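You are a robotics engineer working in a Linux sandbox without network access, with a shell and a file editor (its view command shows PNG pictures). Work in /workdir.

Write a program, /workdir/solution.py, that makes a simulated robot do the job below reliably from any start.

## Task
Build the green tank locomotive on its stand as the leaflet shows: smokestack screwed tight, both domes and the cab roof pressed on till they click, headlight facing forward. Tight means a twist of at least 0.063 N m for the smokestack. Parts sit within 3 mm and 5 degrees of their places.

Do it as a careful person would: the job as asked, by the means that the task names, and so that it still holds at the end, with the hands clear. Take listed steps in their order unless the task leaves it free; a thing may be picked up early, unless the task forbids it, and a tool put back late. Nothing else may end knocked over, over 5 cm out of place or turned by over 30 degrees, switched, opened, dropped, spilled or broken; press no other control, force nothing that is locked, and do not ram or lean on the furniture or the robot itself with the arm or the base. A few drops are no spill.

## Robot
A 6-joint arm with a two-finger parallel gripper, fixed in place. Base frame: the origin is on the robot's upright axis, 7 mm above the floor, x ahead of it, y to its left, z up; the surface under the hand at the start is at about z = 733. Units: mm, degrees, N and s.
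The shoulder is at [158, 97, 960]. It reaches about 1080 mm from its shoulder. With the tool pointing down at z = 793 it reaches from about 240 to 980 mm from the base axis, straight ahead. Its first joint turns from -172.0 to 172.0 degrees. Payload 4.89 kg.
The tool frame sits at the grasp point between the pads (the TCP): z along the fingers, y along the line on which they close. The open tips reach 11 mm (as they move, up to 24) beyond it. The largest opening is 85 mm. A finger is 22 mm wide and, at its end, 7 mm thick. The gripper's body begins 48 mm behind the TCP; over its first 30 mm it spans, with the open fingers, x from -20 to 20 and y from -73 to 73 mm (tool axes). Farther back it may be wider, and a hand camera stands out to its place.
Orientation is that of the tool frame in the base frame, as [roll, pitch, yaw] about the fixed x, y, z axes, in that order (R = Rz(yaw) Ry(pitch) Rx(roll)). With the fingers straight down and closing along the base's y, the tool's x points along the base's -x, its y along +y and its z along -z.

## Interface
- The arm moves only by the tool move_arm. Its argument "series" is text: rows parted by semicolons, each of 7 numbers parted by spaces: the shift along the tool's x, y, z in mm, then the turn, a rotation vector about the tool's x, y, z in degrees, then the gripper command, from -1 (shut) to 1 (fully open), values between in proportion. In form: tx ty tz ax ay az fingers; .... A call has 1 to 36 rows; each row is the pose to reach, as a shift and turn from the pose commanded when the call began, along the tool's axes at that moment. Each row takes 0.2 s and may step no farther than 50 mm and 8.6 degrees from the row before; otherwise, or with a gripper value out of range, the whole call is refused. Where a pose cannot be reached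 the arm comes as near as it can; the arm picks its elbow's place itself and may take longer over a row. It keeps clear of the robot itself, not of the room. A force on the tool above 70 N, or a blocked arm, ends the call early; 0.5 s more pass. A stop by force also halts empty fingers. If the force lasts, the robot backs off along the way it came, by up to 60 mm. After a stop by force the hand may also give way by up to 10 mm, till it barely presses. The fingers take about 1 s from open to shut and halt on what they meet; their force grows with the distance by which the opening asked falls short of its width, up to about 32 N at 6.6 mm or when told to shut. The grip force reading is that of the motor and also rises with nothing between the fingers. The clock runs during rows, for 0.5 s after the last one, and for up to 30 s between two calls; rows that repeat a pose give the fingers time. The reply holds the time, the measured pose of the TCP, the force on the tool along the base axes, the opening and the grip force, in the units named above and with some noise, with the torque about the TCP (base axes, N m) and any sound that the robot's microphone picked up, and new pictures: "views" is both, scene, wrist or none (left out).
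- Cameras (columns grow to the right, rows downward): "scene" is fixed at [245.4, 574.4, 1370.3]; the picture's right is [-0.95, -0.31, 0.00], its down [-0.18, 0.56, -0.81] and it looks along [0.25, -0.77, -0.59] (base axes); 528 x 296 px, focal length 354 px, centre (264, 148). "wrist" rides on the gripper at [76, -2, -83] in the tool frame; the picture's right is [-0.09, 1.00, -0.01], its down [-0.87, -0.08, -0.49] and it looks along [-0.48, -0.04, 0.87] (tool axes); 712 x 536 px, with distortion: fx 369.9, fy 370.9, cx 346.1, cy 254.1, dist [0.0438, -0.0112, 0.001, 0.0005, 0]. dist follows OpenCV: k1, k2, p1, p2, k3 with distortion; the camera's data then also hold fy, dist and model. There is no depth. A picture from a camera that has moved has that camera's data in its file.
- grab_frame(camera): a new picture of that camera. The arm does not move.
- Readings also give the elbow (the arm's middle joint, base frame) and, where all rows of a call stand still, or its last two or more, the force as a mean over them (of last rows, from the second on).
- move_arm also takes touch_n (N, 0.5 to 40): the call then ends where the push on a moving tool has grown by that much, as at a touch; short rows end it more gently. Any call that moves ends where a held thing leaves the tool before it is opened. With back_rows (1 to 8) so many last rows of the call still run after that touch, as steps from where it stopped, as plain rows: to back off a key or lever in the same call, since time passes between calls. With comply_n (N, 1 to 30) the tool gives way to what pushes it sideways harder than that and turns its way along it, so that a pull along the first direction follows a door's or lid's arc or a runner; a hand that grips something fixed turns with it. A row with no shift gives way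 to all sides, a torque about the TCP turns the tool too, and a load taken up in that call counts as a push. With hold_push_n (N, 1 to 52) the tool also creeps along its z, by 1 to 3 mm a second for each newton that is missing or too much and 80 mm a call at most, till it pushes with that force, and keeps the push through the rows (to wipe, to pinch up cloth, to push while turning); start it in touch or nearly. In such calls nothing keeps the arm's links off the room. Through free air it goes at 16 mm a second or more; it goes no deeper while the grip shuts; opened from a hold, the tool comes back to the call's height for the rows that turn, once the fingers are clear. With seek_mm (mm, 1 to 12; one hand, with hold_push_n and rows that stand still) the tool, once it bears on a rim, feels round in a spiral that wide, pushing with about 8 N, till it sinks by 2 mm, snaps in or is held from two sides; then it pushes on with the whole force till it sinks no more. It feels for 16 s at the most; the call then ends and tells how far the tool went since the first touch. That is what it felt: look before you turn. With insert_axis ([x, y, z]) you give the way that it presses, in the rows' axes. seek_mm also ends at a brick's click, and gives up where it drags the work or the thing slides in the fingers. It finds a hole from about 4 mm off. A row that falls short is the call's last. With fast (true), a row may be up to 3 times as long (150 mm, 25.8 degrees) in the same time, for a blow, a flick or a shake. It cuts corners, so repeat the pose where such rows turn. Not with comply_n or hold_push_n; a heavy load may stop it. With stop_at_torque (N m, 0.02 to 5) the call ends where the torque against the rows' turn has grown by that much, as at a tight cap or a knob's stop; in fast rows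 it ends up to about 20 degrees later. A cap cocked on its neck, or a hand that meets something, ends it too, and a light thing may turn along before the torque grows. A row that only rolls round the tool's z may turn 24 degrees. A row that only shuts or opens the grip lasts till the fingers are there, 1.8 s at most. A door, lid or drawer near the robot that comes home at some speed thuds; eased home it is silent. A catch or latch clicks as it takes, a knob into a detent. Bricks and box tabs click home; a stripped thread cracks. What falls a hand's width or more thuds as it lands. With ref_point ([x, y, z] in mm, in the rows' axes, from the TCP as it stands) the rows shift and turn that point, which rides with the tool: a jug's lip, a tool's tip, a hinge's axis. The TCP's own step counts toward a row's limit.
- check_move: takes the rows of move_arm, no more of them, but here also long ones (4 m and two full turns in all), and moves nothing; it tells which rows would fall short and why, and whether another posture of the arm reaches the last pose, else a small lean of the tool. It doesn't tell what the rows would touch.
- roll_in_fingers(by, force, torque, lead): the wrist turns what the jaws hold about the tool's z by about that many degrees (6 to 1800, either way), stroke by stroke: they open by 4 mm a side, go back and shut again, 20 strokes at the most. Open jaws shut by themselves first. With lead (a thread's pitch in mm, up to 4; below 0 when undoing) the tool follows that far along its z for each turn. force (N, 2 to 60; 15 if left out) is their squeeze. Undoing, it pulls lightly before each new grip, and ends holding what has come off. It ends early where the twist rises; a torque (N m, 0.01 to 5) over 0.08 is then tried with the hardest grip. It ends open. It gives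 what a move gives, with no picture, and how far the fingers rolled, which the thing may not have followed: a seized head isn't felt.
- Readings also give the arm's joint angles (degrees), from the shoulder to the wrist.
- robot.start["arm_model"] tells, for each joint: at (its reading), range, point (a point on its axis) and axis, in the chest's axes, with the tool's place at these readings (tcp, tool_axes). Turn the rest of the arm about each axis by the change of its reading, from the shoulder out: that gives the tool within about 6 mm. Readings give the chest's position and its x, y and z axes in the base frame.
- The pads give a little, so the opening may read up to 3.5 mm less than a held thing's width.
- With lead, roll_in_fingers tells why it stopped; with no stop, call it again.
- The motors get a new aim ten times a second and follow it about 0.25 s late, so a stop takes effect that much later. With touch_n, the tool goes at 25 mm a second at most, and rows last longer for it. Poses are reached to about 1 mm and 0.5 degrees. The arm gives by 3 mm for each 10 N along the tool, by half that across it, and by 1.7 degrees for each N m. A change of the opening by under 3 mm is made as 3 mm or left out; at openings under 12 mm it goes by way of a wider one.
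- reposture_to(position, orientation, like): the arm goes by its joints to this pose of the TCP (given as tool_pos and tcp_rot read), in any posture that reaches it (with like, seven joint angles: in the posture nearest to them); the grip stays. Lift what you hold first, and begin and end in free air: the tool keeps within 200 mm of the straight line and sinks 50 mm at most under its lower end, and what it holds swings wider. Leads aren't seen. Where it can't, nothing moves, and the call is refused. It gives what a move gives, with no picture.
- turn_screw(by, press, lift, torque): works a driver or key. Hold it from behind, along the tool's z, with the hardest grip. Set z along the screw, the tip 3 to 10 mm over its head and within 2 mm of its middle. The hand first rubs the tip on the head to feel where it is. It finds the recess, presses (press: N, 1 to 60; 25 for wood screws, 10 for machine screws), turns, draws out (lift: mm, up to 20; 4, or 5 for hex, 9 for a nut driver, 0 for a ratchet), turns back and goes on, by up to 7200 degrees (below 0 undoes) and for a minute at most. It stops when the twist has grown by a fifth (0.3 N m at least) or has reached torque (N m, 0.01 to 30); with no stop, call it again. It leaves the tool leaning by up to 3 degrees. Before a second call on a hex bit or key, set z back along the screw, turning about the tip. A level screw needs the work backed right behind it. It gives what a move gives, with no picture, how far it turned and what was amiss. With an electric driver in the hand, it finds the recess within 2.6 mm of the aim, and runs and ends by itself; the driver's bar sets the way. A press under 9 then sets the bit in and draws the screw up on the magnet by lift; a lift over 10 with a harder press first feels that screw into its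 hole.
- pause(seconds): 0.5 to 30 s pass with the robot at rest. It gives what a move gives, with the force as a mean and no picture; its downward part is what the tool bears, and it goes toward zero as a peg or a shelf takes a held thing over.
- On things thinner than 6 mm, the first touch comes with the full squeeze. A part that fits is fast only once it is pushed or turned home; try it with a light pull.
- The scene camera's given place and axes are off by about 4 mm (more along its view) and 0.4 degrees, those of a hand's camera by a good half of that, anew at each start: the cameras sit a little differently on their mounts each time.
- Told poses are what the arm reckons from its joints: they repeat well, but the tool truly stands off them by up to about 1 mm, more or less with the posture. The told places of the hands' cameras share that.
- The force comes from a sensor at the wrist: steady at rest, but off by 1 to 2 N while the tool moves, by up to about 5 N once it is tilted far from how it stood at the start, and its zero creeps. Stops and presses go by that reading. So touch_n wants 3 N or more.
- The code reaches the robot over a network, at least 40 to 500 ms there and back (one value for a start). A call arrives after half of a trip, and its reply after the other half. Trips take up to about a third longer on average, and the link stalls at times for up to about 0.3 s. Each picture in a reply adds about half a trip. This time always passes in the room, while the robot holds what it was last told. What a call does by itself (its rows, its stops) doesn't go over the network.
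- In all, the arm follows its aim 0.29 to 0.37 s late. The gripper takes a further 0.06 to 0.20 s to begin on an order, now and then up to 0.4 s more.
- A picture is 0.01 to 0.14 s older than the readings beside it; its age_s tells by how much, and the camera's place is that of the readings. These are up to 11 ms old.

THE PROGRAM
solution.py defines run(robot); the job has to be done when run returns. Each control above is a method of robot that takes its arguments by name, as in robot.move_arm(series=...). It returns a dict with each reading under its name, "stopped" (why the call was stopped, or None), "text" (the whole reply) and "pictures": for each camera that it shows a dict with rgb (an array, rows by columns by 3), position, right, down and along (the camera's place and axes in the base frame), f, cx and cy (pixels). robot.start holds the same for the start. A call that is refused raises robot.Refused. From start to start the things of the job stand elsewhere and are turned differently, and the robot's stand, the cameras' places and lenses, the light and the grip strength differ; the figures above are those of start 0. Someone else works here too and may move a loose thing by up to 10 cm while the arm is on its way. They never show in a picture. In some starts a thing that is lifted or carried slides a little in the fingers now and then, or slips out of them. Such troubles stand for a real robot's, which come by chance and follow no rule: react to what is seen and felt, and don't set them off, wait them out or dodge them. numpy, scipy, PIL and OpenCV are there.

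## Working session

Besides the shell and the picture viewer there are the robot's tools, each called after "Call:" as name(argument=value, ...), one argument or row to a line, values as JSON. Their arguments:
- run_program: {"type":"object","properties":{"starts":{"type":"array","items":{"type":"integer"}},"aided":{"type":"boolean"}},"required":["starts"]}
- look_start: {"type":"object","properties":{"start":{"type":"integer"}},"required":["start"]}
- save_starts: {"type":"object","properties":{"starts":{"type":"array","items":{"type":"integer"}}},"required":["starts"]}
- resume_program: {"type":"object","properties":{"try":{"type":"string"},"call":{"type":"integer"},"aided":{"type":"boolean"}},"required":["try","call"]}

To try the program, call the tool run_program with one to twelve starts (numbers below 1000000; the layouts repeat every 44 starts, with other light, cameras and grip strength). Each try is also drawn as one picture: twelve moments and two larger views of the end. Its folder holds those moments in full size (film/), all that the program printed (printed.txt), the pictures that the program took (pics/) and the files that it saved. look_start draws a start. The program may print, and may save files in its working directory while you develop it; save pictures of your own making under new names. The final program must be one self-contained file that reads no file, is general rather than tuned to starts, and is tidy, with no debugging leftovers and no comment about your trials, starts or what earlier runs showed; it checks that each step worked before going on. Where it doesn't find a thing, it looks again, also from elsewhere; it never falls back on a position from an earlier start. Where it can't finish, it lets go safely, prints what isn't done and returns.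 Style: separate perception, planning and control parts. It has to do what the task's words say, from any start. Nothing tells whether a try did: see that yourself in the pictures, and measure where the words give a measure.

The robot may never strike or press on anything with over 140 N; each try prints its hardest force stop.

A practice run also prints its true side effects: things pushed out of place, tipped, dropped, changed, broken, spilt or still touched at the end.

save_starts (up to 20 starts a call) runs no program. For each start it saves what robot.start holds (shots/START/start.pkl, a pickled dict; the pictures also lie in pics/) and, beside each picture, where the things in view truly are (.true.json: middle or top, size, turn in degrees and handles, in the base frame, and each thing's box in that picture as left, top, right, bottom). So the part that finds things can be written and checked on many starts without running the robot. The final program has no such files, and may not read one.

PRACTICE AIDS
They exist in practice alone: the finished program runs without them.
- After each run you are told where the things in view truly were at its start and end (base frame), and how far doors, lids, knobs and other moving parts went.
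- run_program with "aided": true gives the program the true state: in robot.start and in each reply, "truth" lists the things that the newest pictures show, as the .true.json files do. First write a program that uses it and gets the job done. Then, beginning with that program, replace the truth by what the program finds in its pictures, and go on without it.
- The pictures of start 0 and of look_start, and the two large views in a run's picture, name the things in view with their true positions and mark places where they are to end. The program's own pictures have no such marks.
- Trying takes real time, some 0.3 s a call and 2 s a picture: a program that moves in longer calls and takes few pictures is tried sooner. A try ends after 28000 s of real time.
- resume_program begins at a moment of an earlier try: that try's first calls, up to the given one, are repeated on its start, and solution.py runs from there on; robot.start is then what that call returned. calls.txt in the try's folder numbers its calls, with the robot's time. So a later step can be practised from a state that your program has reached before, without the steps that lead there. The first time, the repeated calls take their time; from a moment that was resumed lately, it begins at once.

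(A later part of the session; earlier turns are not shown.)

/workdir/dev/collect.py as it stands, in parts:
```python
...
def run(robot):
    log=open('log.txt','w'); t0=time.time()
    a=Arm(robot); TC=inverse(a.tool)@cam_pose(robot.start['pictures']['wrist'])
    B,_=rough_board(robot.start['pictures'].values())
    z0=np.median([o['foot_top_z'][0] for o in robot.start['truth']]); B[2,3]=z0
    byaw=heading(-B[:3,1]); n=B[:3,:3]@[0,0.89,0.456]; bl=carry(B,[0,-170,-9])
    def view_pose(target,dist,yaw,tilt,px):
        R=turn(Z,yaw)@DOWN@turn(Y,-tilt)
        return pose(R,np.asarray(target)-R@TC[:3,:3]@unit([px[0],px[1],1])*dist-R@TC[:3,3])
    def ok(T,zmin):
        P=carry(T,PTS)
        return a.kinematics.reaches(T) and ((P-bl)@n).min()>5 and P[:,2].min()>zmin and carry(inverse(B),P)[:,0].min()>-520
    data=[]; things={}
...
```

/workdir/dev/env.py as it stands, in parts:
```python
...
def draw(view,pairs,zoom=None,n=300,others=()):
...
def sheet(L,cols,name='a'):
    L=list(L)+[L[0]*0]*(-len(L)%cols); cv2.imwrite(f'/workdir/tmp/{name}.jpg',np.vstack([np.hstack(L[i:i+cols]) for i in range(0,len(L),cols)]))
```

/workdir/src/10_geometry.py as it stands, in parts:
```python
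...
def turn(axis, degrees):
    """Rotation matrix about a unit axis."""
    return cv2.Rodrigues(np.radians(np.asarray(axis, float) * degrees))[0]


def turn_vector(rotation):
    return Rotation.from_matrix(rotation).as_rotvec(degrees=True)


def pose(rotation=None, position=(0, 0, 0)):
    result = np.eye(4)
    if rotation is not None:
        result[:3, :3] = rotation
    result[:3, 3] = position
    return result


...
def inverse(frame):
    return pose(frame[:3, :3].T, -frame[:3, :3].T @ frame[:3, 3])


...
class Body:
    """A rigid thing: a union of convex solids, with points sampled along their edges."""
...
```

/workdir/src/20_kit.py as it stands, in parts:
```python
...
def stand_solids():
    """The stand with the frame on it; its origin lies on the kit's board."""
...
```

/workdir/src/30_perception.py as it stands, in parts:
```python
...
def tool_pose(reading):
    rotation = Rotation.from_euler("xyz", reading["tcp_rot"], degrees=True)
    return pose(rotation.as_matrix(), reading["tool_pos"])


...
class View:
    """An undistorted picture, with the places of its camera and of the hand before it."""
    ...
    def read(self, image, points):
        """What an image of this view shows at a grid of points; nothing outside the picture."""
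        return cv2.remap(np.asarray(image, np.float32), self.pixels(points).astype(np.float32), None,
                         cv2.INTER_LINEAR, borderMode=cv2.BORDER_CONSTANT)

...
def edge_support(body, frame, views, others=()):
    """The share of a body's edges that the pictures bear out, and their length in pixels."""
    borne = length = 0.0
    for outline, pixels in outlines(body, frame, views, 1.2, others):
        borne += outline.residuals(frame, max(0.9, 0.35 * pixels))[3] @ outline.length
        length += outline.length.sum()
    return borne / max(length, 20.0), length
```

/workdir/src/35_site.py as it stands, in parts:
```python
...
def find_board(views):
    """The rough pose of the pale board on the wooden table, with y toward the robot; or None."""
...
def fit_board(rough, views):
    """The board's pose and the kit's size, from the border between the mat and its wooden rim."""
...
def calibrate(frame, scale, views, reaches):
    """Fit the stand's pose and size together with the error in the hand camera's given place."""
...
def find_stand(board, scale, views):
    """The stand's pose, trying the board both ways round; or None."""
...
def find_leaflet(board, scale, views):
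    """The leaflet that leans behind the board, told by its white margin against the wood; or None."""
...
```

Call:
run_program(
  starts=[12,16,19,22,0,1,2,4,5,6],
  aided=true,
)

```text
start 12: the program ran to its end; ended at 65 s after 38 calls; force stops 0; side effects: none; picture: runs/009_start12/film.png
truly, at the start (base frame, mm): red driving wheelset middle [564.0, -236.0, 753.0], turned -168.0 degrees; red driving wheelset middle [833.0, -308.0, 757.0], turned -156.0 degrees; red driving wheelset middle [700.0, -403.0, 757.0], turned 131.0 degrees; can motor middle [820.0, -409.0, 761.0], turned -140.0 degrees; cylinder block middle [577.0, -627.0, 744.0], turned -53.0 degrees; running board middle [312.0, -411.0, 753.0], turned 22.0 degrees; side tank middle [738.0, -306.0, 757.0], turned -54.0 degrees; side tank middle [722.0, -179.0, 757.0], turned 4.0 degrees; green boiler middle [311.0, -737.0, 766.0], turned -27.0 degrees; green cab middle [183.0, -711.0, 763.0], turned 79.0 degrees; coal bunker middle [380.0, -507.0, 756.0], turned -14.0 degrees; cab roof middle [334.0, -625.0, 751.0], turned 56.0 degrees; smokestack middle [454.0, -360.0, 751.0], turned -79.0 degrees; green sand dome middle [561.0, -573.0, 751.0], turned -2.0 degrees; brass steam dome middle [418.0, -609.0, 753.0], turned -20.0 degrees; tank locomotive kit board middle [500.0, -470.0, 742.0], turned -145.0 degrees
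truly, at the end (base frame, mm): red driving wheelset middle [564.0, -236.0, 753.0], turned -168.0 degrees; red driving wheelset middle [833.0, -308.0, 757.0], turned -156.0 degrees; red driving wheelset middle [700.0, -403.0, 757.0], turned 131.0 degrees; can motor middle [820.0, -409.0, 761.0], turned -140.0 degrees; cylinder block middle [577.0, -627.0, 744.0], turned -53.0 degrees; running board middle [312.0, -411.0, 753.0], turned 22.0 degrees; side tank middle [738.0, -306.0, 757.0], turned -54.0 degrees; side tank middle [722.0, -179.0, 757.0], turned 4.0 degrees; green boiler middle [311.0, -737.0, 766.0], turned -27.0 degrees; green cab middle [183.0, -711.0, 763.0], turned 79.0 degrees; coal bunker middle [380.0, -507.0, 756.0], turned -14.0 degrees; red headlight middle [254.0, -581.0, 751.0], turned 94.0 degrees; cab roof middle [334.0, -625.0, 751.0], turned 56.0 degrees; smokestack middle [454.0, -360.0, 751.0], turned -79.0 degrees; green sand dome middle [561.0, -573.0, 751.0], turned -2.0 degrees; brass steam dome middle [418.0, -609.0, 753.0], turned -20.0 degrees
0.7 0.9518 0.9513 [ 527.92 -509.7   745.  ] [-1.75 -1.2   2.5 ] [ 0.06 -0.15 -0.42] 0.43 33

start 16: the program ran to its end; ended at 68 s after 38 calls; force stops 0; side effects: none; picture: runs/009_start16/film.png
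truly, at the start (base frame, mm): red driving wheelset middle [712.0, -17.0, 752.0], turned -59.0 degrees; red driving wheelset middle [824.0, -272.0, 743.0], turned -39.0 degrees; red driving wheelset middle [469.0, -73.0, 752.0], turned 62.0 degrees; can motor middle [544.0, 1.0, 755.0], turned 27.0 degrees; cylinder block middle [630.0, 35.0, 748.0], turned -157.0 degrees; running board middle [475.0, -189.0, 749.0], turned -131.0 degrees; side tank middle [796.0, -98.0, 751.0], turned 18.0 degrees; side tank middle [629.0, -134.0, 751.0], turned 154.0 degrees; green boiler middle [354.0, -184.0, 760.0], turned 43.0 degrees; green cab middle [298.0, -275.0, 760.0], turned -126.0 degrees; coal bunker middle [272.0, -606.0, 749.0], turned -87.0 degrees; red headlight middle [224.0, -534.0, 745.0], turned 139.0 degrees; cab roof middle [186.0, -360.0, 746.0], turned -121.0 degrees; smokestack middle [381.0, -558.0, 746.0], turned -140.0 degrees; green sand dome middle [440.0, -440.0, 746.0], turned -15.0 degrees; brass steam dome middle [477.0, -424.0, 747.0], turned 14.0 degrees
truly, at the end (base frame, mm): red driving wheelset middle [712.0, -17.0, 752.0], turned -59.0 degrees; red driving wheelset middle [824.0, -272.0, 743.0], turned -39.0 degrees; red driving wheelset middle [469.0, -73.0, 752.0], turned 62.0 degrees; can motor middle [544.0, 1.0, 755.0], turned 27.0 degrees; cylinder block middle [630.0, 35.0, 748.0], turned -157.0 degrees; running board middle [475.0, -189.0, 749.0], turned -131.0 degrees; side tank middle [796.0, -98.0, 751.0], turned 18.0 degrees; side tank middle [629.0, -134.0, 751.0], turned 154.0 degrees; green boiler middle [354.0, -184.0, 760.0], turned 43.0 degrees; green cab middle [298.0, -275.0, 760.0], turned -126.0 degrees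; cab roof middle [186.0, -360.0, 746.0], turned -121.0 degrees; green sand dome middle [440.0, -440.0, 746.0], turned -15.0 degrees; brass steam dome middle [477.0, -424.0, 747.0], turned 14.0 degrees; locomotive frame stand middle [496.0, -289.0, 766.0], turned -132.0 degrees; tank locomotive kit board middle [461.0, -257.0, 737.0], turned -132.0 degrees; tank locomotive leaflet middle [637.0, -503.0, 863.0], turned -131.0 degrees
0.71 0.9372 0.9373 [ 498.13 -287.49  739.71] [-0.16 -0.87 -0.24] [-0.19 -0.3   0.15] 0.58 34

start 19: the program ran to its end; ended at 69 s after 38 calls; force stops 0; side effects: none; picture: runs/009_start19/film.png
truly, at the start (base frame, mm): red driving wheelset middle [547.0, 106.0, 753.0], turned 40.0 degrees; red driving wheelset middle [442.0, 150.0, 753.0], turned 68.0 degrees; red driving wheelset middle [636.0, 170.0, 753.0], turned -134.0 degrees; can motor middle [407.0, 212.0, 756.0], turned -55.0 degrees; cylinder block middle [676.0, 263.0, 740.0], turned -18.0 degrees; running board middle [431.0, -43.0, 750.0], turned 103.0 degrees; side tank middle [345.0, 185.0, 736.0], turned 71.0 degrees; side tank middle [621.0, 9.0, 752.0], turned 103.0 degrees; green boiler middle [603.0, -358.0, 761.0], turned -126.0 degrees; green cab middle [387.0, -414.0, 761.0], turned -8.0 degrees; coal bunker middle [376.0, -343.0, 752.0], turned 73.0 degrees; cab roof middle [495.0, -412.0, 747.0], turned -60.0 degrees; smokestack middle [370.0, -297.0, 747.0], turned 6.0 degrees; green sand dome middle [608.0, -146.0, 747.0], turned -29.0 degrees; brass steam dome middle [367.0, -266.0, 748.0], turned 87.0 degrees
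truly, at the end (base frame, mm): red driving wheelset middle [547.0, 106.0, 753.0], turned 40.0 degrees; red driving wheelset middle [442.0, 150.0, 753.0], turned 68.0 degrees; cylinder block middle [676.0, 263.0, 740.0], turned -18.0 degrees; running board middle [431.0, -43.0, 750.0], turned 103.0 degrees; side tank middle [345.0, 185.0, 736.0], turned 71.0 degrees; side tank middle [621.0, 9.0, 752.0], turned 103.0 degrees; green boiler middle [603.0, -358.0, 761.0], turned -126.0 degrees; green cab middle [387.0, -414.0, 761.0], turned -8.0 degrees; coal bunker middle [376.0, -343.0, 752.0], turned 73.0 degrees; red headlight middle [382.0, -58.0, 746.0], turned 41.0 degrees; cab roof middle [495.0, -412.0, 747.0], turned -60.0 degrees; smokestack middle [370.0, -297.0, 747.0], turned 6.0 degrees; green sand dome middle [608.0, -146.0, 747.0], turned -29.0 degrees; brass steam dome middle [367.0, -266.0, 748.0], turned 87.0 degrees; locomotive frame stand middle [550.0, -61.0, 767.0], turned -92.0 degrees; tank locomotive kit board middle [503.0, -60.0, 738.0], turned -92.0 degrees
0.58 0.9257 0.9282 [549.77 -60.62 739.72] [-0.89  0.95  1.18] [-0.08  0.07  0.34] 0.68 33

start 22: the program ran to its end; ended at 77 s after 38 calls; force stops 0; side effects: none; picture: runs/009_start22/film.png
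truly, at the start (base frame, mm): red driving wheelset middle [750.0, -369.0, 764.0], turned -167.0 degrees; red driving wheelset middle [604.0, -297.0, 764.0], turned -72.0 degrees; red driving wheelset middle [703.0, -297.0, 764.0], turned 92.0 degrees; can motor middle [614.0, -564.0, 767.0], turned -155.0 degrees; cylinder block middle [767.0, -244.0, 760.0], turned -115.0 degrees; running board middle [459.0, -456.0, 761.0], turned 22.0 degrees; side tank middle [600.0, -247.0, 747.0], turned -143.0 degrees; side tank middle [644.0, -419.0, 763.0], turned 72.0 degrees; green boiler middle [351.0, -708.0, 772.0], turned -135.0 degrees; green cab middle [265.0, -772.0, 772.0], turned 27.0 degrees; coal bunker middle [587.0, -602.0, 763.0], turned -120.0 degrees; cab roof middle [196.0, -559.0, 758.0], turned 125.0 degrees; smokestack middle [423.0, -396.0, 758.0], turned -104.0 degrees
truly, at the end (base frame, mm): red driving wheelset middle [750.0, -369.0, 764.0], turned -167.0 degrees; red driving wheelset middle [604.0, -297.0, 764.0], turned -72.0 degrees; red driving wheelset middle [703.0, -297.0, 764.0], turned 92.0 degrees; can motor middle [614.0, -564.0, 767.0], turned -155.0 degrees; cylinder block middle [767.0, -244.0, 760.0], turned -115.0 degrees; running board middle [459.0, -456.0, 761.0], turned 22.0 degrees; side tank middle [600.0, -247.0, 747.0], turned -143.0 degrees; side tank middle [644.0, -419.0, 763.0], turned 72.0 degrees; green boiler middle [351.0, -708.0, 772.0], turned -135.0 degrees; green cab middle [265.0, -772.0, 772.0], turned 27.0 degrees; coal bunker middle [587.0, -602.0, 763.0], turned -120.0 degrees; red headlight middle [339.0, -597.0, 757.0], turned -75.0 degrees; cab roof middle [196.0, -559.0, 758.0], turned 125.0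 degrees; smokestack middle [423.0, -396.0, 758.0], turned -104.0 degrees; green sand dome middle [553.0, -627.0, 758.0], turned 146.0 degrees; brass steam dome middle [300.0, -489.0, 760.0], turned -66.0 degrees
0.62 0.9413 0.943 [ 537.5  -541.39  750.52] [ 0.64  2.11 -1.78] [-0.07  0.02  0.31] 0.7 36

start 0: the program ran to its end; ended at 69 s after 38 calls; force stops 0; side effects: none; picture: runs/009_start0/film.png
truly, at the start (base frame, mm): red driving wheelset middle [489.0, 183.0, 756.0], turned 171.0 degrees; red driving wheelset middle [652.0, -55.0, 756.0], turned -15.0 degrees; red driving wheelset middle [468.0, 82.0, 756.0], turned -68.0 degrees; can motor middle [525.0, 19.0, 759.0], turned 89.0 degrees; cylinder block middle [375.0, -106.0, 752.0], turned 138.0 degrees; running board middle [445.0, -119.0, 753.0], turned 79.0 degrees; side tank middle [417.0, 25.0, 755.0], turned -50.0 degrees; side tank middle [599.0, 148.0, 755.0], turned 180.0 degrees; green boiler middle [650.0, -169.0, 764.0], turned 65.0 degrees; green cab middle [538.0, -404.0, 764.0], turned 7.0 degrees; coal bunker middle [344.0, -321.0, 755.0], turned 145.0 degrees; red headlight middle [390.0, -498.0, 749.0], turned 127.0 degrees; cab roof middle [469.0, -344.0, 749.0], turned 134.0 degrees; smokestack middle [629.0, -262.0, 749.0], turned -76.0 degrees; green sand dome middle [490.0, -512.0, 749.0], turned 78.0 degrees; brass steam dome middle [422.0, -496.0, 751.0], turned -131.0 degrees
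truly, at the end (base frame, mm): red driving wheelset middle [489.0, 183.0, 756.0], turned 171.0 degrees; red driving wheelset middle [652.0, -55.0, 756.0], turned -15.0 degrees; red driving wheelset middle [468.0, 82.0, 756.0], turned -68.0 degrees; can motor middle [525.0, 19.0, 759.0], turned 89.0 degrees; cylinder block middle [375.0, -106.0, 752.0], turned 138.0 degrees; running board middle [445.0, -119.0, 753.0], turned 79.0 degrees; side tank middle [417.0, 25.0, 755.0], turned -50.0 degrees; side tank middle [599.0, 148.0, 755.0], turned 180.0 degrees; green boiler middle [650.0, -169.0, 764.0], turned 65.0 degrees; green cab middle [538.0, -404.0, 764.0], turned 7.0 degrees; coal bunker middle [344.0, -321.0, 755.0], turned 145.0 degrees; cab roof middle [469.0, -344.0, 749.0], turned 134.0 degrees; smokestack middle [629.0, -262.0, 749.0], turned -76.0 degrees; brass steam dome middle [422.0, -496.0, 751.0], turned -131.0 degrees; locomotive frame stand middle [553.0, -152.0, 771.0], turned -102.0 degrees; tank locomotive kit board middle [505.0, -141.0, 740.0], turned -102.0 degrees
0.54 0.9757 0.9754 [ 553.64 -151.77  741.86] [-0.18  0.32  0.7 ] [-0.12  0.01  0.3 ] 0.66 34

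start 1: the program ran to its end; ended at 68 s after 38 calls; force stops 0; side effects: none; picture: runs/009_start1/film.png
truly, at the start (base frame, mm): red driving wheelset middle [791.0, -356.0, 752.0], turned -131.0 degrees; red driving wheelset middle [785.0, -136.0, 756.0], turned 122.0 degrees; red driving wheelset middle [771.0, -6.0, 756.0], turned 122.0 degrees; can motor middle [532.0, -230.0, 760.0], turned -79.0 degrees; cylinder block middle [605.0, -82.0, 747.0], turned 76.0 degrees; running board middle [450.0, -403.0, 753.0], turned -133.0 degrees; side tank middle [880.0, -90.0, 756.0], turned -168.0 degrees; side tank middle [797.0, -43.0, 756.0], turned 177.0 degrees; green boiler middle [495.0, -523.0, 765.0], turned -46.0 degrees; green cab middle [297.0, -492.0, 762.0], turned 132.0 degrees; coal bunker middle [398.0, -644.0, 755.0], turned 25.0 degrees; red headlight middle [571.0, -465.0, 749.0], turned 29.0 degrees; cab roof middle [414.0, -564.0, 750.0], turned -106.0 degrees; smokestack middle [777.0, -256.0, 749.0], turned 19.0 degrees; green sand dome middle [709.0, -188.0, 750.0], turned -22.0 degrees; brass steam dome middle [516.0, -675.0, 752.0], turned -111.0 degrees
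truly, at the end (base frame, mm): red driving wheelset middle [791.0, -356.0, 752.0], turned -131.0 degrees; red driving wheelset middle [785.0, -136.0, 756.0], turned 122.0 degrees; red driving wheelset middle [771.0, -6.0, 756.0], turned 122.0 degrees; can motor middle [532.0, -230.0, 760.0], turned -79.0 degrees; cylinder block middle [605.0, -82.0, 747.0], turned 76.0 degrees; running board middle [450.0, -403.0, 753.0], turned -133.0 degrees; side tank middle [880.0, -90.0, 756.0], turned -168.0 degrees; side tank middle [797.0, -43.0, 756.0], turned 177.0 degrees; green boiler middle [495.0, -523.0, 765.0], turned -46.0 degrees; green cab middle [297.0, -492.0, 762.0], turned 132.0 degrees; coal bunker middle [398.0, -644.0, 755.0], turned 25.0 degrees; red headlight middle [571.0, -465.0, 749.0], turned 29.0 degrees; cab roof middle [414.0, -564.0, 750.0], turned -106.0 degrees; smokestack middle [777.0, -256.0, 749.0], turned 19.0 degrees; green sand dome middle [709.0, -188.0, 750.0], turned -22.0 degrees; brass steam dome middle [516.0, -675.0, 752.0], turned -111.0 degrees
0.67 0.991 0.9914 [ 667.69 -351.48  741.2 ] [-1.32  0.62 -0.86] [0.16 0.21 0.03] 0.47 33

start 2: the program ran to its end; ended at 69 s after 38 calls; force stops 0; side effects: none; picture: runs/009_start2/film.png
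truly, at the start (base frame, mm): red driving wheelset middle [507.0, -285.0, 772.0], turned -121.0 degrees; red driving wheelset middle [778.0, -72.0, 772.0], turned 146.0 degrees; red driving wheelset middle [730.0, -138.0, 772.0], turned -10.0 degrees; can motor middle [691.0, -77.0, 776.0], turned -88.0 degrees; cylinder block middle [626.0, -170.0, 768.0], turned 156.0 degrees; running board middle [552.0, -350.0, 769.0], turned 39.0 degrees; side tank middle [582.0, -237.0, 772.0], turned 6.0 degrees; side tank middle [731.0, -418.0, 772.0], turned 21.0 degrees; green boiler middle [618.0, -548.0, 781.0], turned 48.0 degrees; green cab middle [486.0, -660.0, 781.0], turned -35.0 degrees; coal bunker middle [449.0, -325.0, 771.0], turned 155.0 degrees; cab roof middle [391.0, -568.0, 766.0], turned 142.0 degrees; smokestack middle [544.0, -208.0, 766.0], turned 123.0 degrees; brass steam dome middle [447.0, -509.0, 768.0], turned -178.0 degrees
truly, at the end (base frame, mm): red driving wheelset middle [507.0, -285.0, 772.0], turned -121.0 degrees; red driving wheelset middle [778.0, -72.0, 772.0], turned 146.0 degrees; red driving wheelset middle [730.0, -138.0, 772.0], turned -10.0 degrees; can motor middle [691.0, -77.0, 776.0], turned -88.0 degrees; cylinder block middle [626.0, -170.0, 768.0], turned 156.0 degrees; running board middle [552.0, -350.0, 769.0], turned 39.0 degrees; side tank middle [582.0, -237.0, 772.0], turned 6.0 degrees; side tank middle [731.0, -418.0, 772.0], turned 21.0 degrees; green boiler middle [618.0, -548.0, 781.0], turned 48.0 degrees; green cab middle [486.0, -660.0, 781.0], turned -35.0 degrees; coal bunker middle [449.0, -325.0, 771.0], turned 155.0 degrees; cab roof middle [391.0, -568.0, 766.0], turned 142.0 degrees; smokestack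 middle [544.0, -208.0, 766.0], turned 123.0 degrees; green sand dome middle [447.0, -581.0, 766.0], turned 22.0 degrees; brass steam dome middle [447.0, -509.0, 768.0], turned -178.0 degrees; locomotive frame stand middle [626.0, -415.0, 788.0], turned -133.0 degrees
0.76 1.0113 0.9987 [ 625.7  -411.78  757.52] [ 0.17  1.13 -1.28] [-0.08 -0.    0.05] 0.42 34

start 4: the program ran to its end; ended at 79 s after 38 calls; force stops 0; side effects: none; picture: runs/009_start4/film.png
truly, at the start (base frame, mm): red driving wheelset middle [774.0, -347.0, 761.0], turned 136.0 degrees; red driving wheelset middle [811.0, -200.0, 761.0], turned 27.0 degrees; red driving wheelset middle [698.0, -246.0, 761.0], turned 161.0 degrees; can motor middle [556.0, -231.0, 764.0], turned 46.0 degrees; cylinder block middle [418.0, -330.0, 753.0], turned 76.0 degrees; running board middle [691.0, -128.0, 758.0], turned -19.0 degrees; side tank middle [608.0, -297.0, 760.0], turned 163.0 degrees; side tank middle [582.0, -194.0, 760.0], turned 6.0 degrees; green boiler middle [444.0, -482.0, 769.0], turned -107.0 degrees; green cab middle [360.0, -451.0, 769.0], turned 168.0 degrees; coal bunker middle [345.0, -633.0, 760.0], turned -177.0 degrees; cab roof middle [289.0, -537.0, 755.0], turned 143.0 degrees; smokestack middle [530.0, -351.0, 755.0], turned 157.0 degrees; tank locomotive kit board middle [544.0, -409.0, 746.0], turned -130.0 degrees
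truly, at the end (base frame, mm): red driving wheelset middle [774.0, -347.0, 761.0], turned 136.0 degrees; red driving wheelset middle [811.0, -200.0, 761.0], turned 27.0 degrees; red driving wheelset middle [698.0, -246.0, 761.0], turned 161.0 degrees; can motor middle [556.0, -231.0, 764.0], turned 46.0 degrees; cylinder block middle [418.0, -330.0, 753.0], turned 76.0 degrees; running board middle [691.0, -128.0, 758.0], turned -19.0 degrees; side tank middle [608.0, -297.0, 760.0], turned 163.0 degrees; side tank middle [582.0, -194.0, 760.0], turned 6.0 degrees; green boiler middle [444.0, -482.0, 769.0], turned -107.0 degrees; green cab middle [360.0, -451.0, 769.0], turned 168.0 degrees; coal bunker middle [345.0, -633.0, 760.0], turned -177.0 degrees; red headlight middle [598.0, -548.0, 754.0], turned -90.0 degrees; cab roof middle [289.0, -537.0, 755.0], turned 143.0 degrees; smokestack middle [530.0, -351.0, 755.0], turned 157.0 degrees; green sand dome middle [357.0, -387.0, 746.0], turned 142.0 degrees; brass steam dome middle [630.0, -491.0, 757.0], turned -76.0 degrees
0.67 0.9272 0.9303 [ 579.6  -438.02  747.67] [-0.51  1.73 -0.85] [0.11 0.08 0.15] 0.66 38

start 5: the program ran to its end; ended at 79 s after 38 calls; force stops 0; side effects: none; picture: runs/009_start5/film.png
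truly, at the start (base frame, mm): red driving wheelset middle [373.0, -88.0, 748.0], turned 145.0 degrees; red driving wheelset middle [509.0, 52.0, 757.0], turned -39.0 degrees; red driving wheelset middle [556.0, -111.0, 757.0], turned -118.0 degrees; can motor middle [477.0, 0.0, 760.0], turned -82.0 degrees; cylinder block middle [646.0, 6.0, 753.0], turned 61.0 degrees; running board middle [412.0, -206.0, 754.0], turned -97.0 degrees; side tank middle [639.0, -199.0, 756.0], turned 26.0 degrees; side tank middle [591.0, -48.0, 756.0], turned -13.0 degrees; green boiler middle [361.0, -458.0, 765.0], turned -94.0 degrees; green cab middle [179.0, -412.0, 757.0], turned 153.0 degrees; coal bunker middle [250.0, -584.0, 747.0], turned 54.0 degrees; red headlight middle [437.0, -574.0, 750.0], turned 126.0 degrees; cab roof middle [235.0, -470.0, 751.0], turned -51.0 degrees; smokestack middle [295.0, -276.0, 751.0], turned 132.0 degrees; green sand dome middle [608.0, -311.0, 742.0], turned 177.0 degrees; brass steam dome middle [367.0, -596.0, 752.0], turned 70.0 degrees
truly, at the end (base frame, mm): red driving wheelset middle [373.0, -88.0, 748.0], turned 145.0 degrees; red driving wheelset middle [509.0, 52.0, 757.0], turned -39.0 degrees; red driving wheelset middle [556.0, -111.0, 757.0], turned -118.0 degrees; can motor middle [477.0, 0.0, 760.0], turned -82.0 degrees; cylinder block middle [646.0, 6.0, 753.0], turned 61.0 degrees; running board middle [412.0, -206.0, 754.0], turned -97.0 degrees; side tank middle [639.0, -199.0, 756.0], turned 26.0 degrees; side tank middle [591.0, -48.0, 756.0], turned -13.0 degrees; green boiler middle [361.0, -458.0, 765.0], turned -94.0 degrees; green cab middle [179.0, -412.0, 757.0], turned 153.0 degrees; coal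 bunker middle [250.0, -584.0, 747.0], turned 54.0 degrees; cab roof middle [235.0, -470.0, 751.0], turned -51.0 degrees; smokestack middle [295.0, -276.0, 751.0], turned 132.0 degrees; locomotive frame stand middle [509.0, -266.0, 771.0], turned -120.0 degrees; tank locomotive kit board middle [469.0, -243.0, 742.0], turned -120.0 degrees; tank locomotive leaflet middle [699.0, -404.0, 868.0], turned -121.0 degrees
0.57 0.9244 0.925 [ 509.06 -266.13  743.91] [-1.34  0.14  1.19] [ 0.1  -0.02 -0.06] 0.7 37

start 6: the program ran to its end; ended at 65 s after 38 calls; force stops 0; side effects: none; picture: runs/009_start6/film.png
truly, at the start (base frame, mm): red driving wheelset middle [740.0, -241.0, 767.0], turned -52.0 degrees; red driving wheelset middle [589.0, -211.0, 767.0], turned 169.0 degrees; red driving wheelset middle [694.0, -339.0, 767.0], turned -83.0 degrees; can motor middle [675.0, -225.0, 770.0], turned 30.0 degrees; cylinder block middle [348.0, -739.0, 763.0], turned 130.0 degrees; running board middle [432.0, -453.0, 764.0], turned 39.0 degrees; side tank middle [621.0, -512.0, 766.0], turned 12.0 degrees; side tank middle [840.0, -292.0, 766.0], turned -33.0 degrees; green boiler middle [215.0, -531.0, 770.0], turned -128.0 degrees; green cab middle [431.0, -734.0, 775.0], turned -63.0 degrees; coal bunker middle [353.0, -435.0, 766.0], turned -42.0 degrees; red headlight middle [568.0, -637.0, 752.0], turned -60.0 degrees; cab roof middle [312.0, -662.0, 761.0], turned 165.0 degrees; smokestack middle [478.0, -307.0, 761.0], turned 166.0 degrees; green sand dome middle [441.0, -666.0, 761.0], turned 44.0 degrees; brass steam dome middle [260.0, -660.0, 762.0], turned -96.0 degrees
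truly, at the end (base frame, mm): red driving wheelset middle [740.0, -241.0, 767.0], turned -52.0 degrees; red driving wheelset middle [589.0, -211.0, 767.0], turned 169.0 degrees; red driving wheelset middle [694.0, -339.0, 767.0], turned -83.0 degrees; can motor middle [675.0, -225.0, 770.0], turned 30.0 degrees; running board middle [432.0, -453.0, 764.0], turned 39.0 degrees; side tank middle [621.0, -512.0, 766.0], turned 12.0 degrees; side tank middle [840.0, -292.0, 766.0], turned -33.0 degrees; green boiler middle [215.0, -531.0, 770.0], turned -128.0 degrees; coal bunker middle [353.0, -435.0, 766.0], turned -42.0 degrees; cab roof middle [312.0, -662.0, 761.0], turned 165.0 degrees; smokestack middle [478.0, -307.0, 761.0], turned 166.0 degrees; green sand dome middle [441.0, -666.0, 761.0], turned 44.0 degrees; brass steam dome middle [260.0, -660.0, 762.0], turned -96.0 degrees; locomotive frame stand middle [553.0, -481.0, 781.0], turned -133.0 degrees; tank locomotive kit board middle [518.0, -449.0, 752.0], turned -133.0 degrees; tank locomotive leaflet middle [795.0, -588.0, 878.0], turned -136.0 degrees
0.7 0.9321 0.9369 [ 552.68 -481.52  757.38] [0.1  1.04 0.38] [ 0.04  0.19 -0.19] 0.46 32
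```

```bash
cd /workdir && cat runs/009_start2/log.txt; tail -10 runs/009_start5/log.txt; grep -c "cannot\|NO VIEW" runs/009*/log.txt | tr '\n' ' '; cat >> dev/env.py <<'E'
def load(rn,pics=True):
    """replies of a run by call number"""
    R={}; f=open(f'/workdir/runs/{rn}/rec.pkl','rb')
    while True:
        try: n,name,kw,r=pickle.load(f)
        except Exception: break
        r['call']=name; r['kw']=kw; r['n']=n; r['run']=rn; R[n]=r
    return R
def full(r):
    return dict(r,pictures={c:dict(p,rgb=cv2.imread(f"/workdir/runs/{r['run']}/pics/{r['n']:03d}_{c}.png")[:,:,::-1].copy()) for c,p in (r.get('pictures') or {}).items()})
E
cd dev && cat > t5.py <<'E'
from env import *
ims=[]; out={}
for st in (12,2,6,1,16,0,19,22,4,5):
    rn=f'009_start{st}'; R=load(rn); tags=pickle.load(open(f'/workdir/runs/{rn}/tags.pkl','rb'))
    V=[View(full(R[n])) for n in tags if tags[n]=='survey']; W=[View(full(R[n])) for n in tags if tags[n]=='stand']
    B=find_board([View(full(R[0]),c) for c in('scene','wrist')]); B,s=fit_board(B,V); F=find_stand(B,s,V); L=find_leaflet(B,s,V)
    e=edge_support(Body(stand_solids(),s),F,V)[0]
    F2,s2,C,sup=calibrate(F,s,W,(7,6,5,4,3,2,1.5,1,1,1)); b=Body(stand_solids(),s2); out[rn]=(F2,s2,C,L.frame)
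    print(st,round(e,2),round(s2,4),{o['size'][0]/800 for r in R.values() for o in r.get('truth',[]) if 'kit' in o['name']},F2[2,3].round(1),{o['foot_top_z'][0] for r in R.values() for o in r.get('truth',[]) if 'stand' in o['name']},np.array([edge_support(b,F2,[w])[0] for w in W]))
    if len(ims)<8: ims+=[draw(W[i],[(b,F2)] if i==2 else [],(b,F2),420) for i in (1,2)]
pickle.dump(out,open('/workdir/tmp/sites.pkl','wb')); sheet(ims,4)
E
python t5.py
```

```text
2 survey 1 [0. 0.] [0.03 0.26 0.5 ] [ 0.01  0.05 -0.1 ] 3.5 3
4 survey 1 [0. 0.] [ 0.76 -0.34 -0.12] [ 0.01  0.05 -0.1 ] 6.5 5
6 survey 1 [0. 0.] [ 0.8  -0.41  0.08] [-0.13  0.05  0.3 ] 9.4 6
8 survey 1 [0. 0.] [-0.73  0.43 -0.18] [ 0.1  -0.15  0.  ] 12.3 8
10 survey 1 [0. 0.] [0.73 0.24 0.18] [ 0.11 -0.15 -0.1 ] 15.0 10
12 survey 1 [0. 0.] [-0.31 -0.1  -0.44] [-0.2   0.05  0.  ] 18.0 12
14 survey 1 [0. 0.] [-0.38  0.04  0.26] [-0.    0.15  0.  ] 20.9 14
16 survey 1 [57. 15.] [ 0.39 -0.13  0.19] [0.03 0.35 0.2 ] 23.8 16
18 stand 1 [0. 0.] [ 0.29 -1.94  0.02] [ 0.25  0.05 -0.08] 29.4 21
20 stand 1 [0. 0.] [-0.17  0.68 -0.56] [-0.3  -0.15 -0.4 ] 33.9 24
22 stand 1 [0. 0.] [ 0.38 -0.68 -0.24] [-0.28  0.14  0.39] 37.2 26
24 stand 1 [0. 0.] [-0.26 -0.13  0.43] [ 0.12  0.24 -0.24] 40.4 28
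26 stand 1 [0. 0.] [ 0.11 -0.22 -0.1 ] [-0.3   0.15  0.  ] 44.9 31
28 stand 1 [21. 25.] [-0.26  0.13  0.28] [-0.31  0.04  0.3 ] 48.9 33
settle [-0.01  0.26 -0.23] [-0.03 -0.01 -0.3 ]
settle [-0.1  -0.88 -0.04] [-0.04 -0.01  0.3 ]
settle [ 0.14  0.1  -0.13] [-0.03 -0.01 -0.3 ]
settle [ 0.21  0.29 -0.13] [ 0.36 -0.01  0.2 ]
wait [ 0.27  0.16 -0.23] [ 0.36 -0.01  0.2 ]
wait [ 0.27  0.16 -0.23] [ 0.36 -0.01  0.2 ]
z [-0.07 -0.15  0.57] [-0.14  0.09  0.1 ]
z [-0.01 -0.05 -0.43] [-0.13  0.09 -0.4 ]
z [-0.23  0.86  0.17] [ 0.36 -0.01  0.2 ]
z [ 0.23 -0.25 -0.13] [-0.14  0.09  0.1 ]
settle [-0.19  0.11 -0.3 ] [ 0.07  0.   -0.  ]
settle [-0.14  0.2  -0.3 ] [ 0.07  0.   -0.  ]
settle [0.12 0.18 0.69] [ 0.07  0.   -0.  ]
settle [ 0.16  0.12 -0.71] [-0.43  0.2  -0.  ]
wait [ 0.07  0.18 -0.71] [-0.43  0.2  -0.  ]
wait [ 0.07  0.18 -0.71] [-0.43  0.2  -0.  ]
z [ 0.47 -0.76  0.48] [-0.13 -0.5  -0.  ]
z [-0.51  0.19 -0.69] [ 0.07  0.   -0.  ]
z [ 0.45 -0.26  1.08] [ 0.07  0.   -0.  ]
z [-0.31 -0.06 -0.6 ] [ 0.07  0.   -0.  ]
runs/009_start0/log.txt:0 runs/009_start1/log.txt:0 runs/009_start12/log.txt:0 runs/009_start16/log.txt:0 runs/009_start19/log.txt:0 runs/009_start2/log.txt:0 runs/009_start22/log.txt:0 runs/009_start4/log.txt:0 runs/009_start5/log.txt:0 runs/009_start6/log.txt:0 [ WARN:0@0.285] global loadsave.cpp:275 findDecoder imread_('/workdir/runs/009_start12/pics/006_wrist.png'): can't open/read file: check file path/integrity
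Traceback (most recent call last):
  File "/workdir/dev/t5.py", line 5, in <module>
    V=[View(full(R[n])) for n in tags if tags[n]=='survey']; W=[View(full(R[n])) for n in tags if tags[n]=='stand']
            ~~~~^^^^^^
  File "/workdir/dev/env.py", line 28, in full
    return dict(r,pictures={c:dict(p,rgb=cv2.imread(f"/workdir/runs/{r['run']}/pics/{r['n']:03d}_{c}.png")[:,:,::-1].copy()) for c,p in (r.get('pictures') or {}).items()})
                                         ~~~~~~~~~~~~~~~~~~~~~~~~~~~~~~~~~~~~~~~~~~~~~~~~~~~~~~~~~~~~~~~~~^^^^^^^^^^
TypeError: 'NoneType' object is not subscriptable
```

View /workdir/tmp/a.jpg

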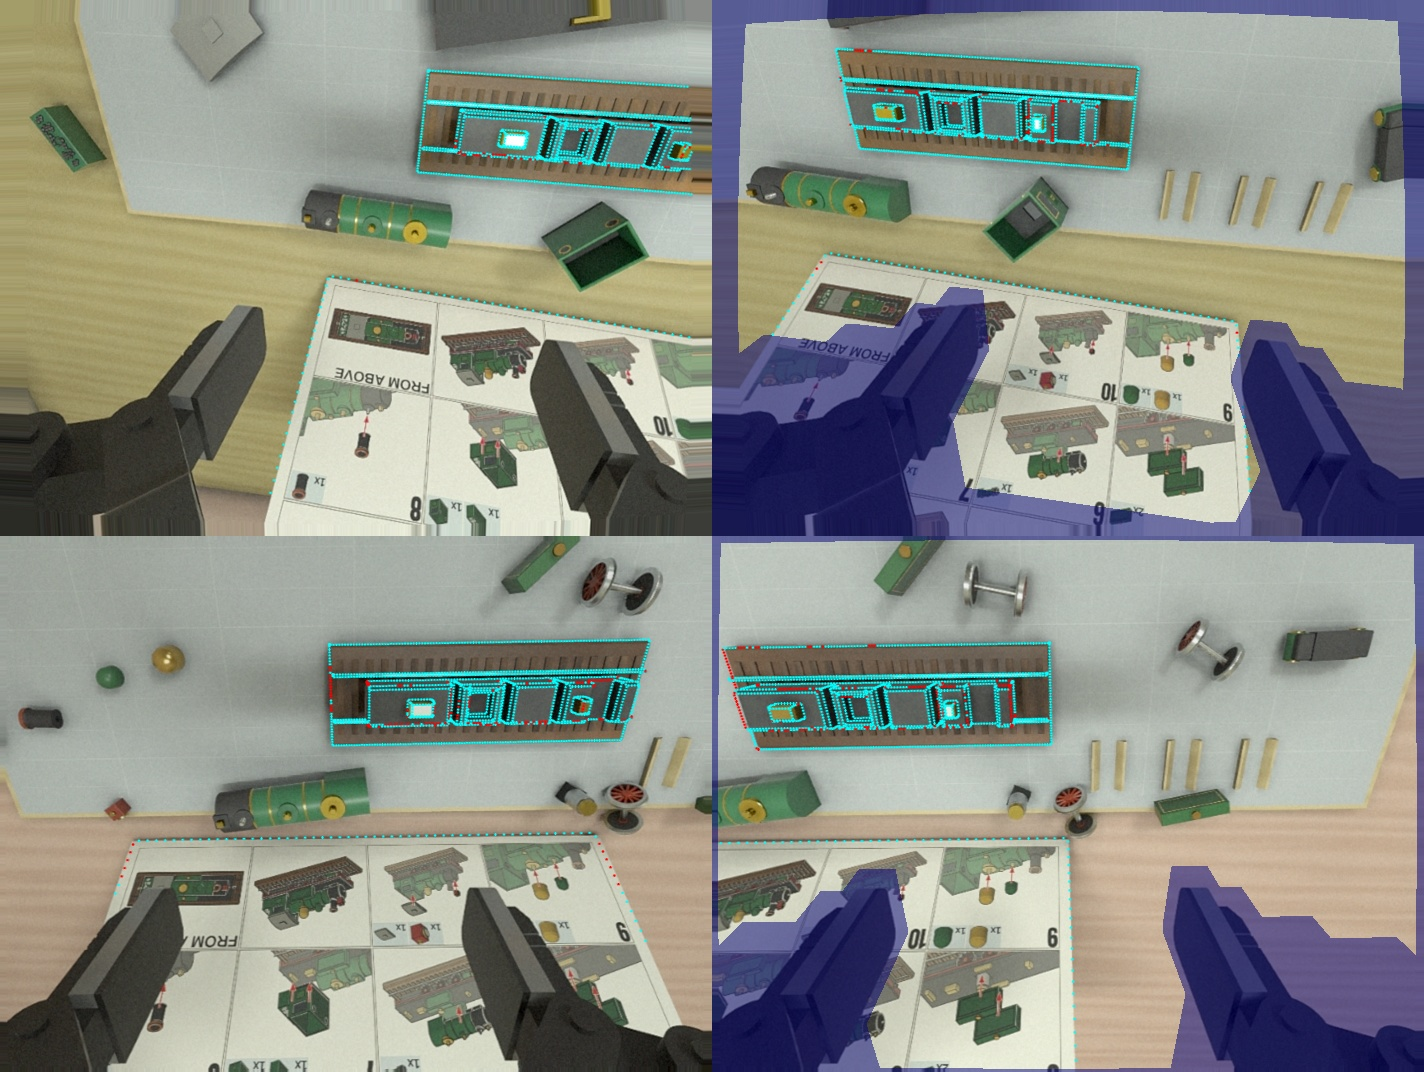

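```bash
cd /workdir/dev && ls ../runs/009_start12/pics | tr '\n' ' '; python - <<'E'
from env import *
for rn in ('009_start2','009_start5'):
    R=load(rn); cmd=tool_pose(R[0]); print(R[0]['tool_pos'],R[0]['tcp_rot']); last=cmd
    for n,r in R.items():
        if r['call']=='move_arm':
            v=np.array(r['kw']['series'].split(';')[-1].split(),float); prev=cmd; cmd=cmd@pose(turn(v[3:6],1),v[:3]); T=tool_pose(r)
            if n>20: print(n,r['tool_pos'],r['tcp_rot'],'cmd-meas',cmd[:3,3]-T[:3,3],turn_vector(cmd[:3,:3]@T[:3,:3].T),'asked',v[:6],'got',(inverse(last)@T)[:3,3],turn_vector((inverse(last)@T)[:3,:3]))
            last=T
E
```

```text
000_scene.json 000_scene.png 000_wrist.json 000_wrist.png 002_wrist.json 002_wrist.png 004_wrist.json 004_wrist.png 007_wrist.json 007_wrist.png 009_wrist.json 009_wrist.png 012_wrist.json 012_wrist.png 014_wrist.json 014_wrist.png 017_wrist.json 017_wrist.png 019_wrist.json 019_wrist.png 022_wrist.json 022_wrist.png 025_wrist.json 025_wrist.png 027_wrist.json 027_wrist.png 030_wrist.json 030_wrist.png 032_wrist.json 032_wrist.png 035_wrist.json 035_wrist.png [548.7, 53.3, 1071.9] [-180.0, 0.0, -180.0]
22 [677.7, -449.3, 890.9] [179.8, -11.2, 137.6] cmd-meas [ 0.46 -0.18  0.09] [-0.26  0.1   0.21] asked [-53.69 -49.58  11.02   0.12  48.15   0.5 ] got [-53.61 -50.26  10.58] [ 0.02 48.3   0.99]
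24 [606.2, -453.5, 866.0] [-179.7, 36.7, 138.3] cmd-meas [ 0.17 -0.14  0.42] [-0.24 -0.25  0.09] asked [ 44.68 -51.31  33.86   0.1  -48.15  -0.49] got [ 44.18 -51.43  33.95] [  0.31 -47.9   -0.66]
26 [629.2, -415.9, 886.7] [179.7, 31.8, 48.0] cmd-meas [ 0.09 -0.27  0.33] [-0.18  0.04 -0.07] asked [ -6.25  43.12 -21.35  50.67   3.92  74.55] got [ -6.08  43.26 -21.51] [50.32  3.84 74.6 ]
28 [575.6, -403.7, 890.3] [179.7, -1.1, -17.3] cmd-meas [ 0.39 -0.15  0.62] [ 0.12 -0.01  0.24] asked [-24.63 -47.88  10.45  17.71  29.05  63.55] got [-24.67 -48.05  10.81] [17.5  28.89 63.92]
29 [577.7, -406.7, 894.6] [179.7, -1.1, -19.0] cmd-meas [0.51 0.09 0.38] [ 0.16 -0.03 -0.06] asked [ 3.  2. -4. -0.  0.  2.] got [ 2.98  2.26 -4.23] [-0.03 -0.01  1.7 ]
30 [578.0, -405.6, 894.4] [179.7, -1.1, -19.6] cmd-meas [ 0.31 -0.76  0.34] [ 0.19 -0.05  0.24] asked [ 0.01 -0.26  0.23  0.03  0.01  0.3 ] got [-0.08 -1.14  0.19] [-0.01 -0.    0.6 ]
31 [577.9, -406.6, 894.5] [179.7, -1.1, -19.0] cmd-meas [ 0.21 -0.62  0.21] [ 0.22 -0.07 -0.06] asked [ 0.1   0.88  0.04  0.04  0.01 -0.3 ] got [ 0.24  0.98 -0.09] [ 0.01  0.   -0.6 ]
32 [577.9, -406.8, 894.5] [-179.9, -1.1, -19.5] cmd-meas [ 0.12 -0.28  0.08] [-0.12  0.04  0.13] asked [-0.14 -0.1   0.13  0.03  0.01  0.3 ] got [0.07 0.19 0.  ] [ 0.39 -0.    0.5 ]
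33 [578.0, -406.7, 894.6] [-179.9, -1.1, -19.5] cmd-meas [ 0.02 -0.38 -0.02] [-0.12  0.04  0.13] asked [0. 0. 0. 0. 0. 0.] got [ 0.06 -0.13 -0.1 ] [0. 0. 0.]
34 [578.0, -406.7, 894.6] [-179.9, -1.1, -19.5] cmd-meas [ 0.02 -0.38 -0.02] [-0.12  0.04  0.13] asked [0. 0. 0. 0. 0. 0.] got [0. 0. 0.] [0. 0. 0.]
35 [577.8, -406.3, 913.8] [179.6, -1.2, -19.4] cmd-meas [ 0.03 -0.5   0.54] [0.04 0.08 0.23] asked [  0.11  -0.2  -19.77  -0.36   0.01  -0.2 ] got [  0.05  -0.34 -19.2 ] [-0.5  0.1 -0.1]
36 [577.8, -406.4, 894.8] [179.6, -1.2, -18.9] cmd-meas [ 0.01 -0.54  0.11] [ 0.2   0.12 -0.16] asked [-0.35  0.01 19.43  0.14 -0.09 -0.1 ] got [-0.36 -0.04 19.  ] [ 0.01  0.   -0.5 ]
37 [577.3, -407.2, 914.2] [-179.9, -1.1, -19.5] cmd-meas [0.55 0.13 0.28] [-0.14  0.23  0.03] asked [  0.43   0.19 -19.56   0.13  -0.09   0.4 ] got [  0.19   1.05 -19.39] [ 0.49 -0.1   0.6 ]
38 [578.1, -406.3, 894.5] [179.6, -1.2, -19.4] cmd-meas [ 0.17 -0.08  0.14] [0.02 0.27 0.13] asked [-0.15 -0.83 19.84 -0.36  0.01 -0.2 ] got [ 0.08 -1.08 19.71] [-0.5  0.1 -0.1]
[143.6, -560.6, 1052.3] [-180.0, 0.0, -180.0]
22 [561.2, -306.8, 888.9] [179.9, -8.1, 149.8] cmd-meas [-0.07  0.12 -0.17] [-0.2   0.1   0.28] asked [-62.58 -53.42  15.4    0.32  47.91  -0.03] got [-63.02 -53.4   15.03] [ 0.28 47.8   0.21]
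24 [487.2, -319.2, 860.8] [-179.9, 39.8, 150.3] cmd-meas [0.12 0.53 0.31] [-0.12  0.07  0.04] asked [ 53.51 -47.16  35.61   0.04 -47.89  -0.24] got [ 53.18 -48.    35.87] [  0.05 -47.9   -0.5 ]
26 [504.9, -255.3, 882.0] [179.7, 34.9, 59.9] cmd-meas [-0.15  0.31  0.14] [ 0.1   0.23 -0.03] asked [ -0.99  63.86 -26.86  54.64   3.99  71.84] got [ -1.06  64.23 -26.82] [54.51  3.71 71.85]
28 [473.6, -232.3, 888.4] [-179.9, 1.9, -29.9] cmd-meas [-0.19  0.1   0.14] [-0.05  0.18 -0.13] asked [ -0.31 -38.53  -7.59  28.85  25.74  86.4 ] got [ -0.22 -38.57  -7.85] [28.98 25.74 86.25]
29 [475.1, -235.6, 892.6] [-179.9, 1.9, -31.9] cmd-meas [ 0.03  0.1  -0.17] [-0.1   0.22 -0.12] asked [ 3.  2. -4. -0. -0.  2.] got [ 2.8   2.11 -4.3 ] [0.07 0.   2.  ]
30 [475.1, -235.7, 892.6] [-179.9, 1.9, -31.9] cmd-meas [ 0.24  0.19 -0.48] [-0.16  0.25 -0.12] asked [ 0.19 -0.11  0.3  -0.07 -0.    0.  ] got [ 0.05  0.08 -0.  ] [0. 0. 0.]
31 [475.3, -235.8, 891.6] [-179.9, 1.9, -31.9] cmd-meas [0.25 0.39 0.22] [-0.21  0.29 -0.12] asked [ 0.14 -0.2   0.3  -0.07 -0.    0.  ] got [ 0.26 -0.02  0.99] [0. 0. 0.]
32 [475.4, -235.8, 893.0] [179.6, 1.7, -31.9] cmd-meas [ 0.17  0.59 -0.49] [ 0.26  0.23 -0.14] asked [-0.12 -0.18 -0.69 -0.07 -0.    0.  ] got [ 0.04 -0.06 -1.4 ] [-0.5  0.2  0. ]
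33 [475.3, -235.8, 893.0] [179.6, 1.7, -31.9] cmd-meas [ 0.27  0.59 -0.49] [ 0.26  0.23 -0.14] asked [0. 0. 0. 0. 0. 0.] got [-0.08  0.05  0.  ] [0. 0. 0.]
34 [475.3, -235.8, 893.0] [179.6, 1.7, -31.9] cmd-meas [ 0.27  0.59 -0.49] [ 0.26  0.23 -0.14] asked [0. 0. 0. 0. 0. 0.] got [0. 0. 0.] [0. 0. 0.]
35 [476.1, -235.2, 911.8] [179.9, 2.4, -31.9] cmd-meas [-0.44  0.1   0.01] [ 0.11 -0.26 -0.14] asked [ -0.67  -0.04 -19.28   0.43  -0.2    0.  ] got [ -0.2   -0.8  -18.81] [ 0.3 -0.7 -0. ]
36 [474.8, -235.5, 893.0] [-179.9, 1.9, -31.9] cmd-meas [ 0.16  0.04 -0.7 ] [ 0.06 -0.22 -0.14] asked [ 0.36  0.72 19.51  0.13  0.5   0.  ] got [-0.16  0.91 18.82] [0.2 0.5 0. ]
37 [475.8, -235.6, 911.2] [-179.9, 1.9, -31.9] cmd-meas [-0.4   0.02  0.39] [ 0.   -0.19 -0.14] asked [ -0.15  -0.22 -19.3   -0.07  -0.     0.  ] got [  0.3   -0.48 -18.22] [0. 0. 0.]
38 [475.1, -235.4, 892.9] [-179.9, 1.9, -31.9] cmd-meas [-0.12 -0.17 -0.21] [-0.05 -0.15 -0.14] asked [ 0.21  0.29 18.91 -0.07 -0.    0.  ] got [-0.09  0.23 18.31] [0. 0. 0.]
```

```bash
cd /workdir/dev && python - <<'E'
s=open('env.py').read()
s=s.replace("    R={}; f=open","    files={c:iter(sorted(glob.glob(f'/workdir/runs/{rn}/pics/*_{c}.png'),key=lambda p:int(p.split('/')[-1].split('_')[0]))) for c in('scene','wrist')}\n    R={}; f=open")
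s=s.replace("r['run']=rn; R[n]=r","r['run']=rn; R[n]=r\n        for c,p in (r.get('pictures') or {}).items(): p['file']=next(files[c],None)")
s=s.replace('''cv2.imread(f"/workdir/runs/{r['run']}/pics/{r['n']:03d}_{c}.png")''',"cv2.imread(p['file'])")
open('env.py','w').write(s)
E
python t5.py
```

```text
12 0.71 0.9513 {0.9525} 745.0 {744.0} [0.27 0.29 0.7  0.29 0.44 0.61]
2 0.6 0.9987 {1.0} 757.5 {758.0} [0.3  0.59 0.54 0.59 0.16 0.21]
6 0.68 0.9369 {0.93375} 757.4 {754.0} [0.48 0.23 0.68 0.25 0.44 0.73]
1 0.6 0.9914 set() 741.2 set() [0.5  0.57 0.55 0.58 0.3  0.23]
16 0.65 0.9373 {0.94} 739.7 {739.0} [0.22 0.7  0.74 0.71 0.3  0.6 ]
0 0.68 0.9754 {0.975} 741.9 {742.0} [0.65 0.62 0.7  0.61 0.63 0.73]
19 0.68 0.9282 {0.92875} 739.7 {740.0} [0.69 0.6  0.71 0.64 0.67 0.76]
22 0.56 0.943 {0.94375} 750.5 {751.0} [0.71 0.67 0.67 0.66 0.7  0.79]
4 0.65 0.9303 {0.93125} 747.7 {748.0} [0.66 0.59 0.71 0.62 0.66 0.72]
5 0.74 0.925 {0.92625} 743.9 {744.0} [0.72 0.68 0.73 0.67 0.7  0.73]
```

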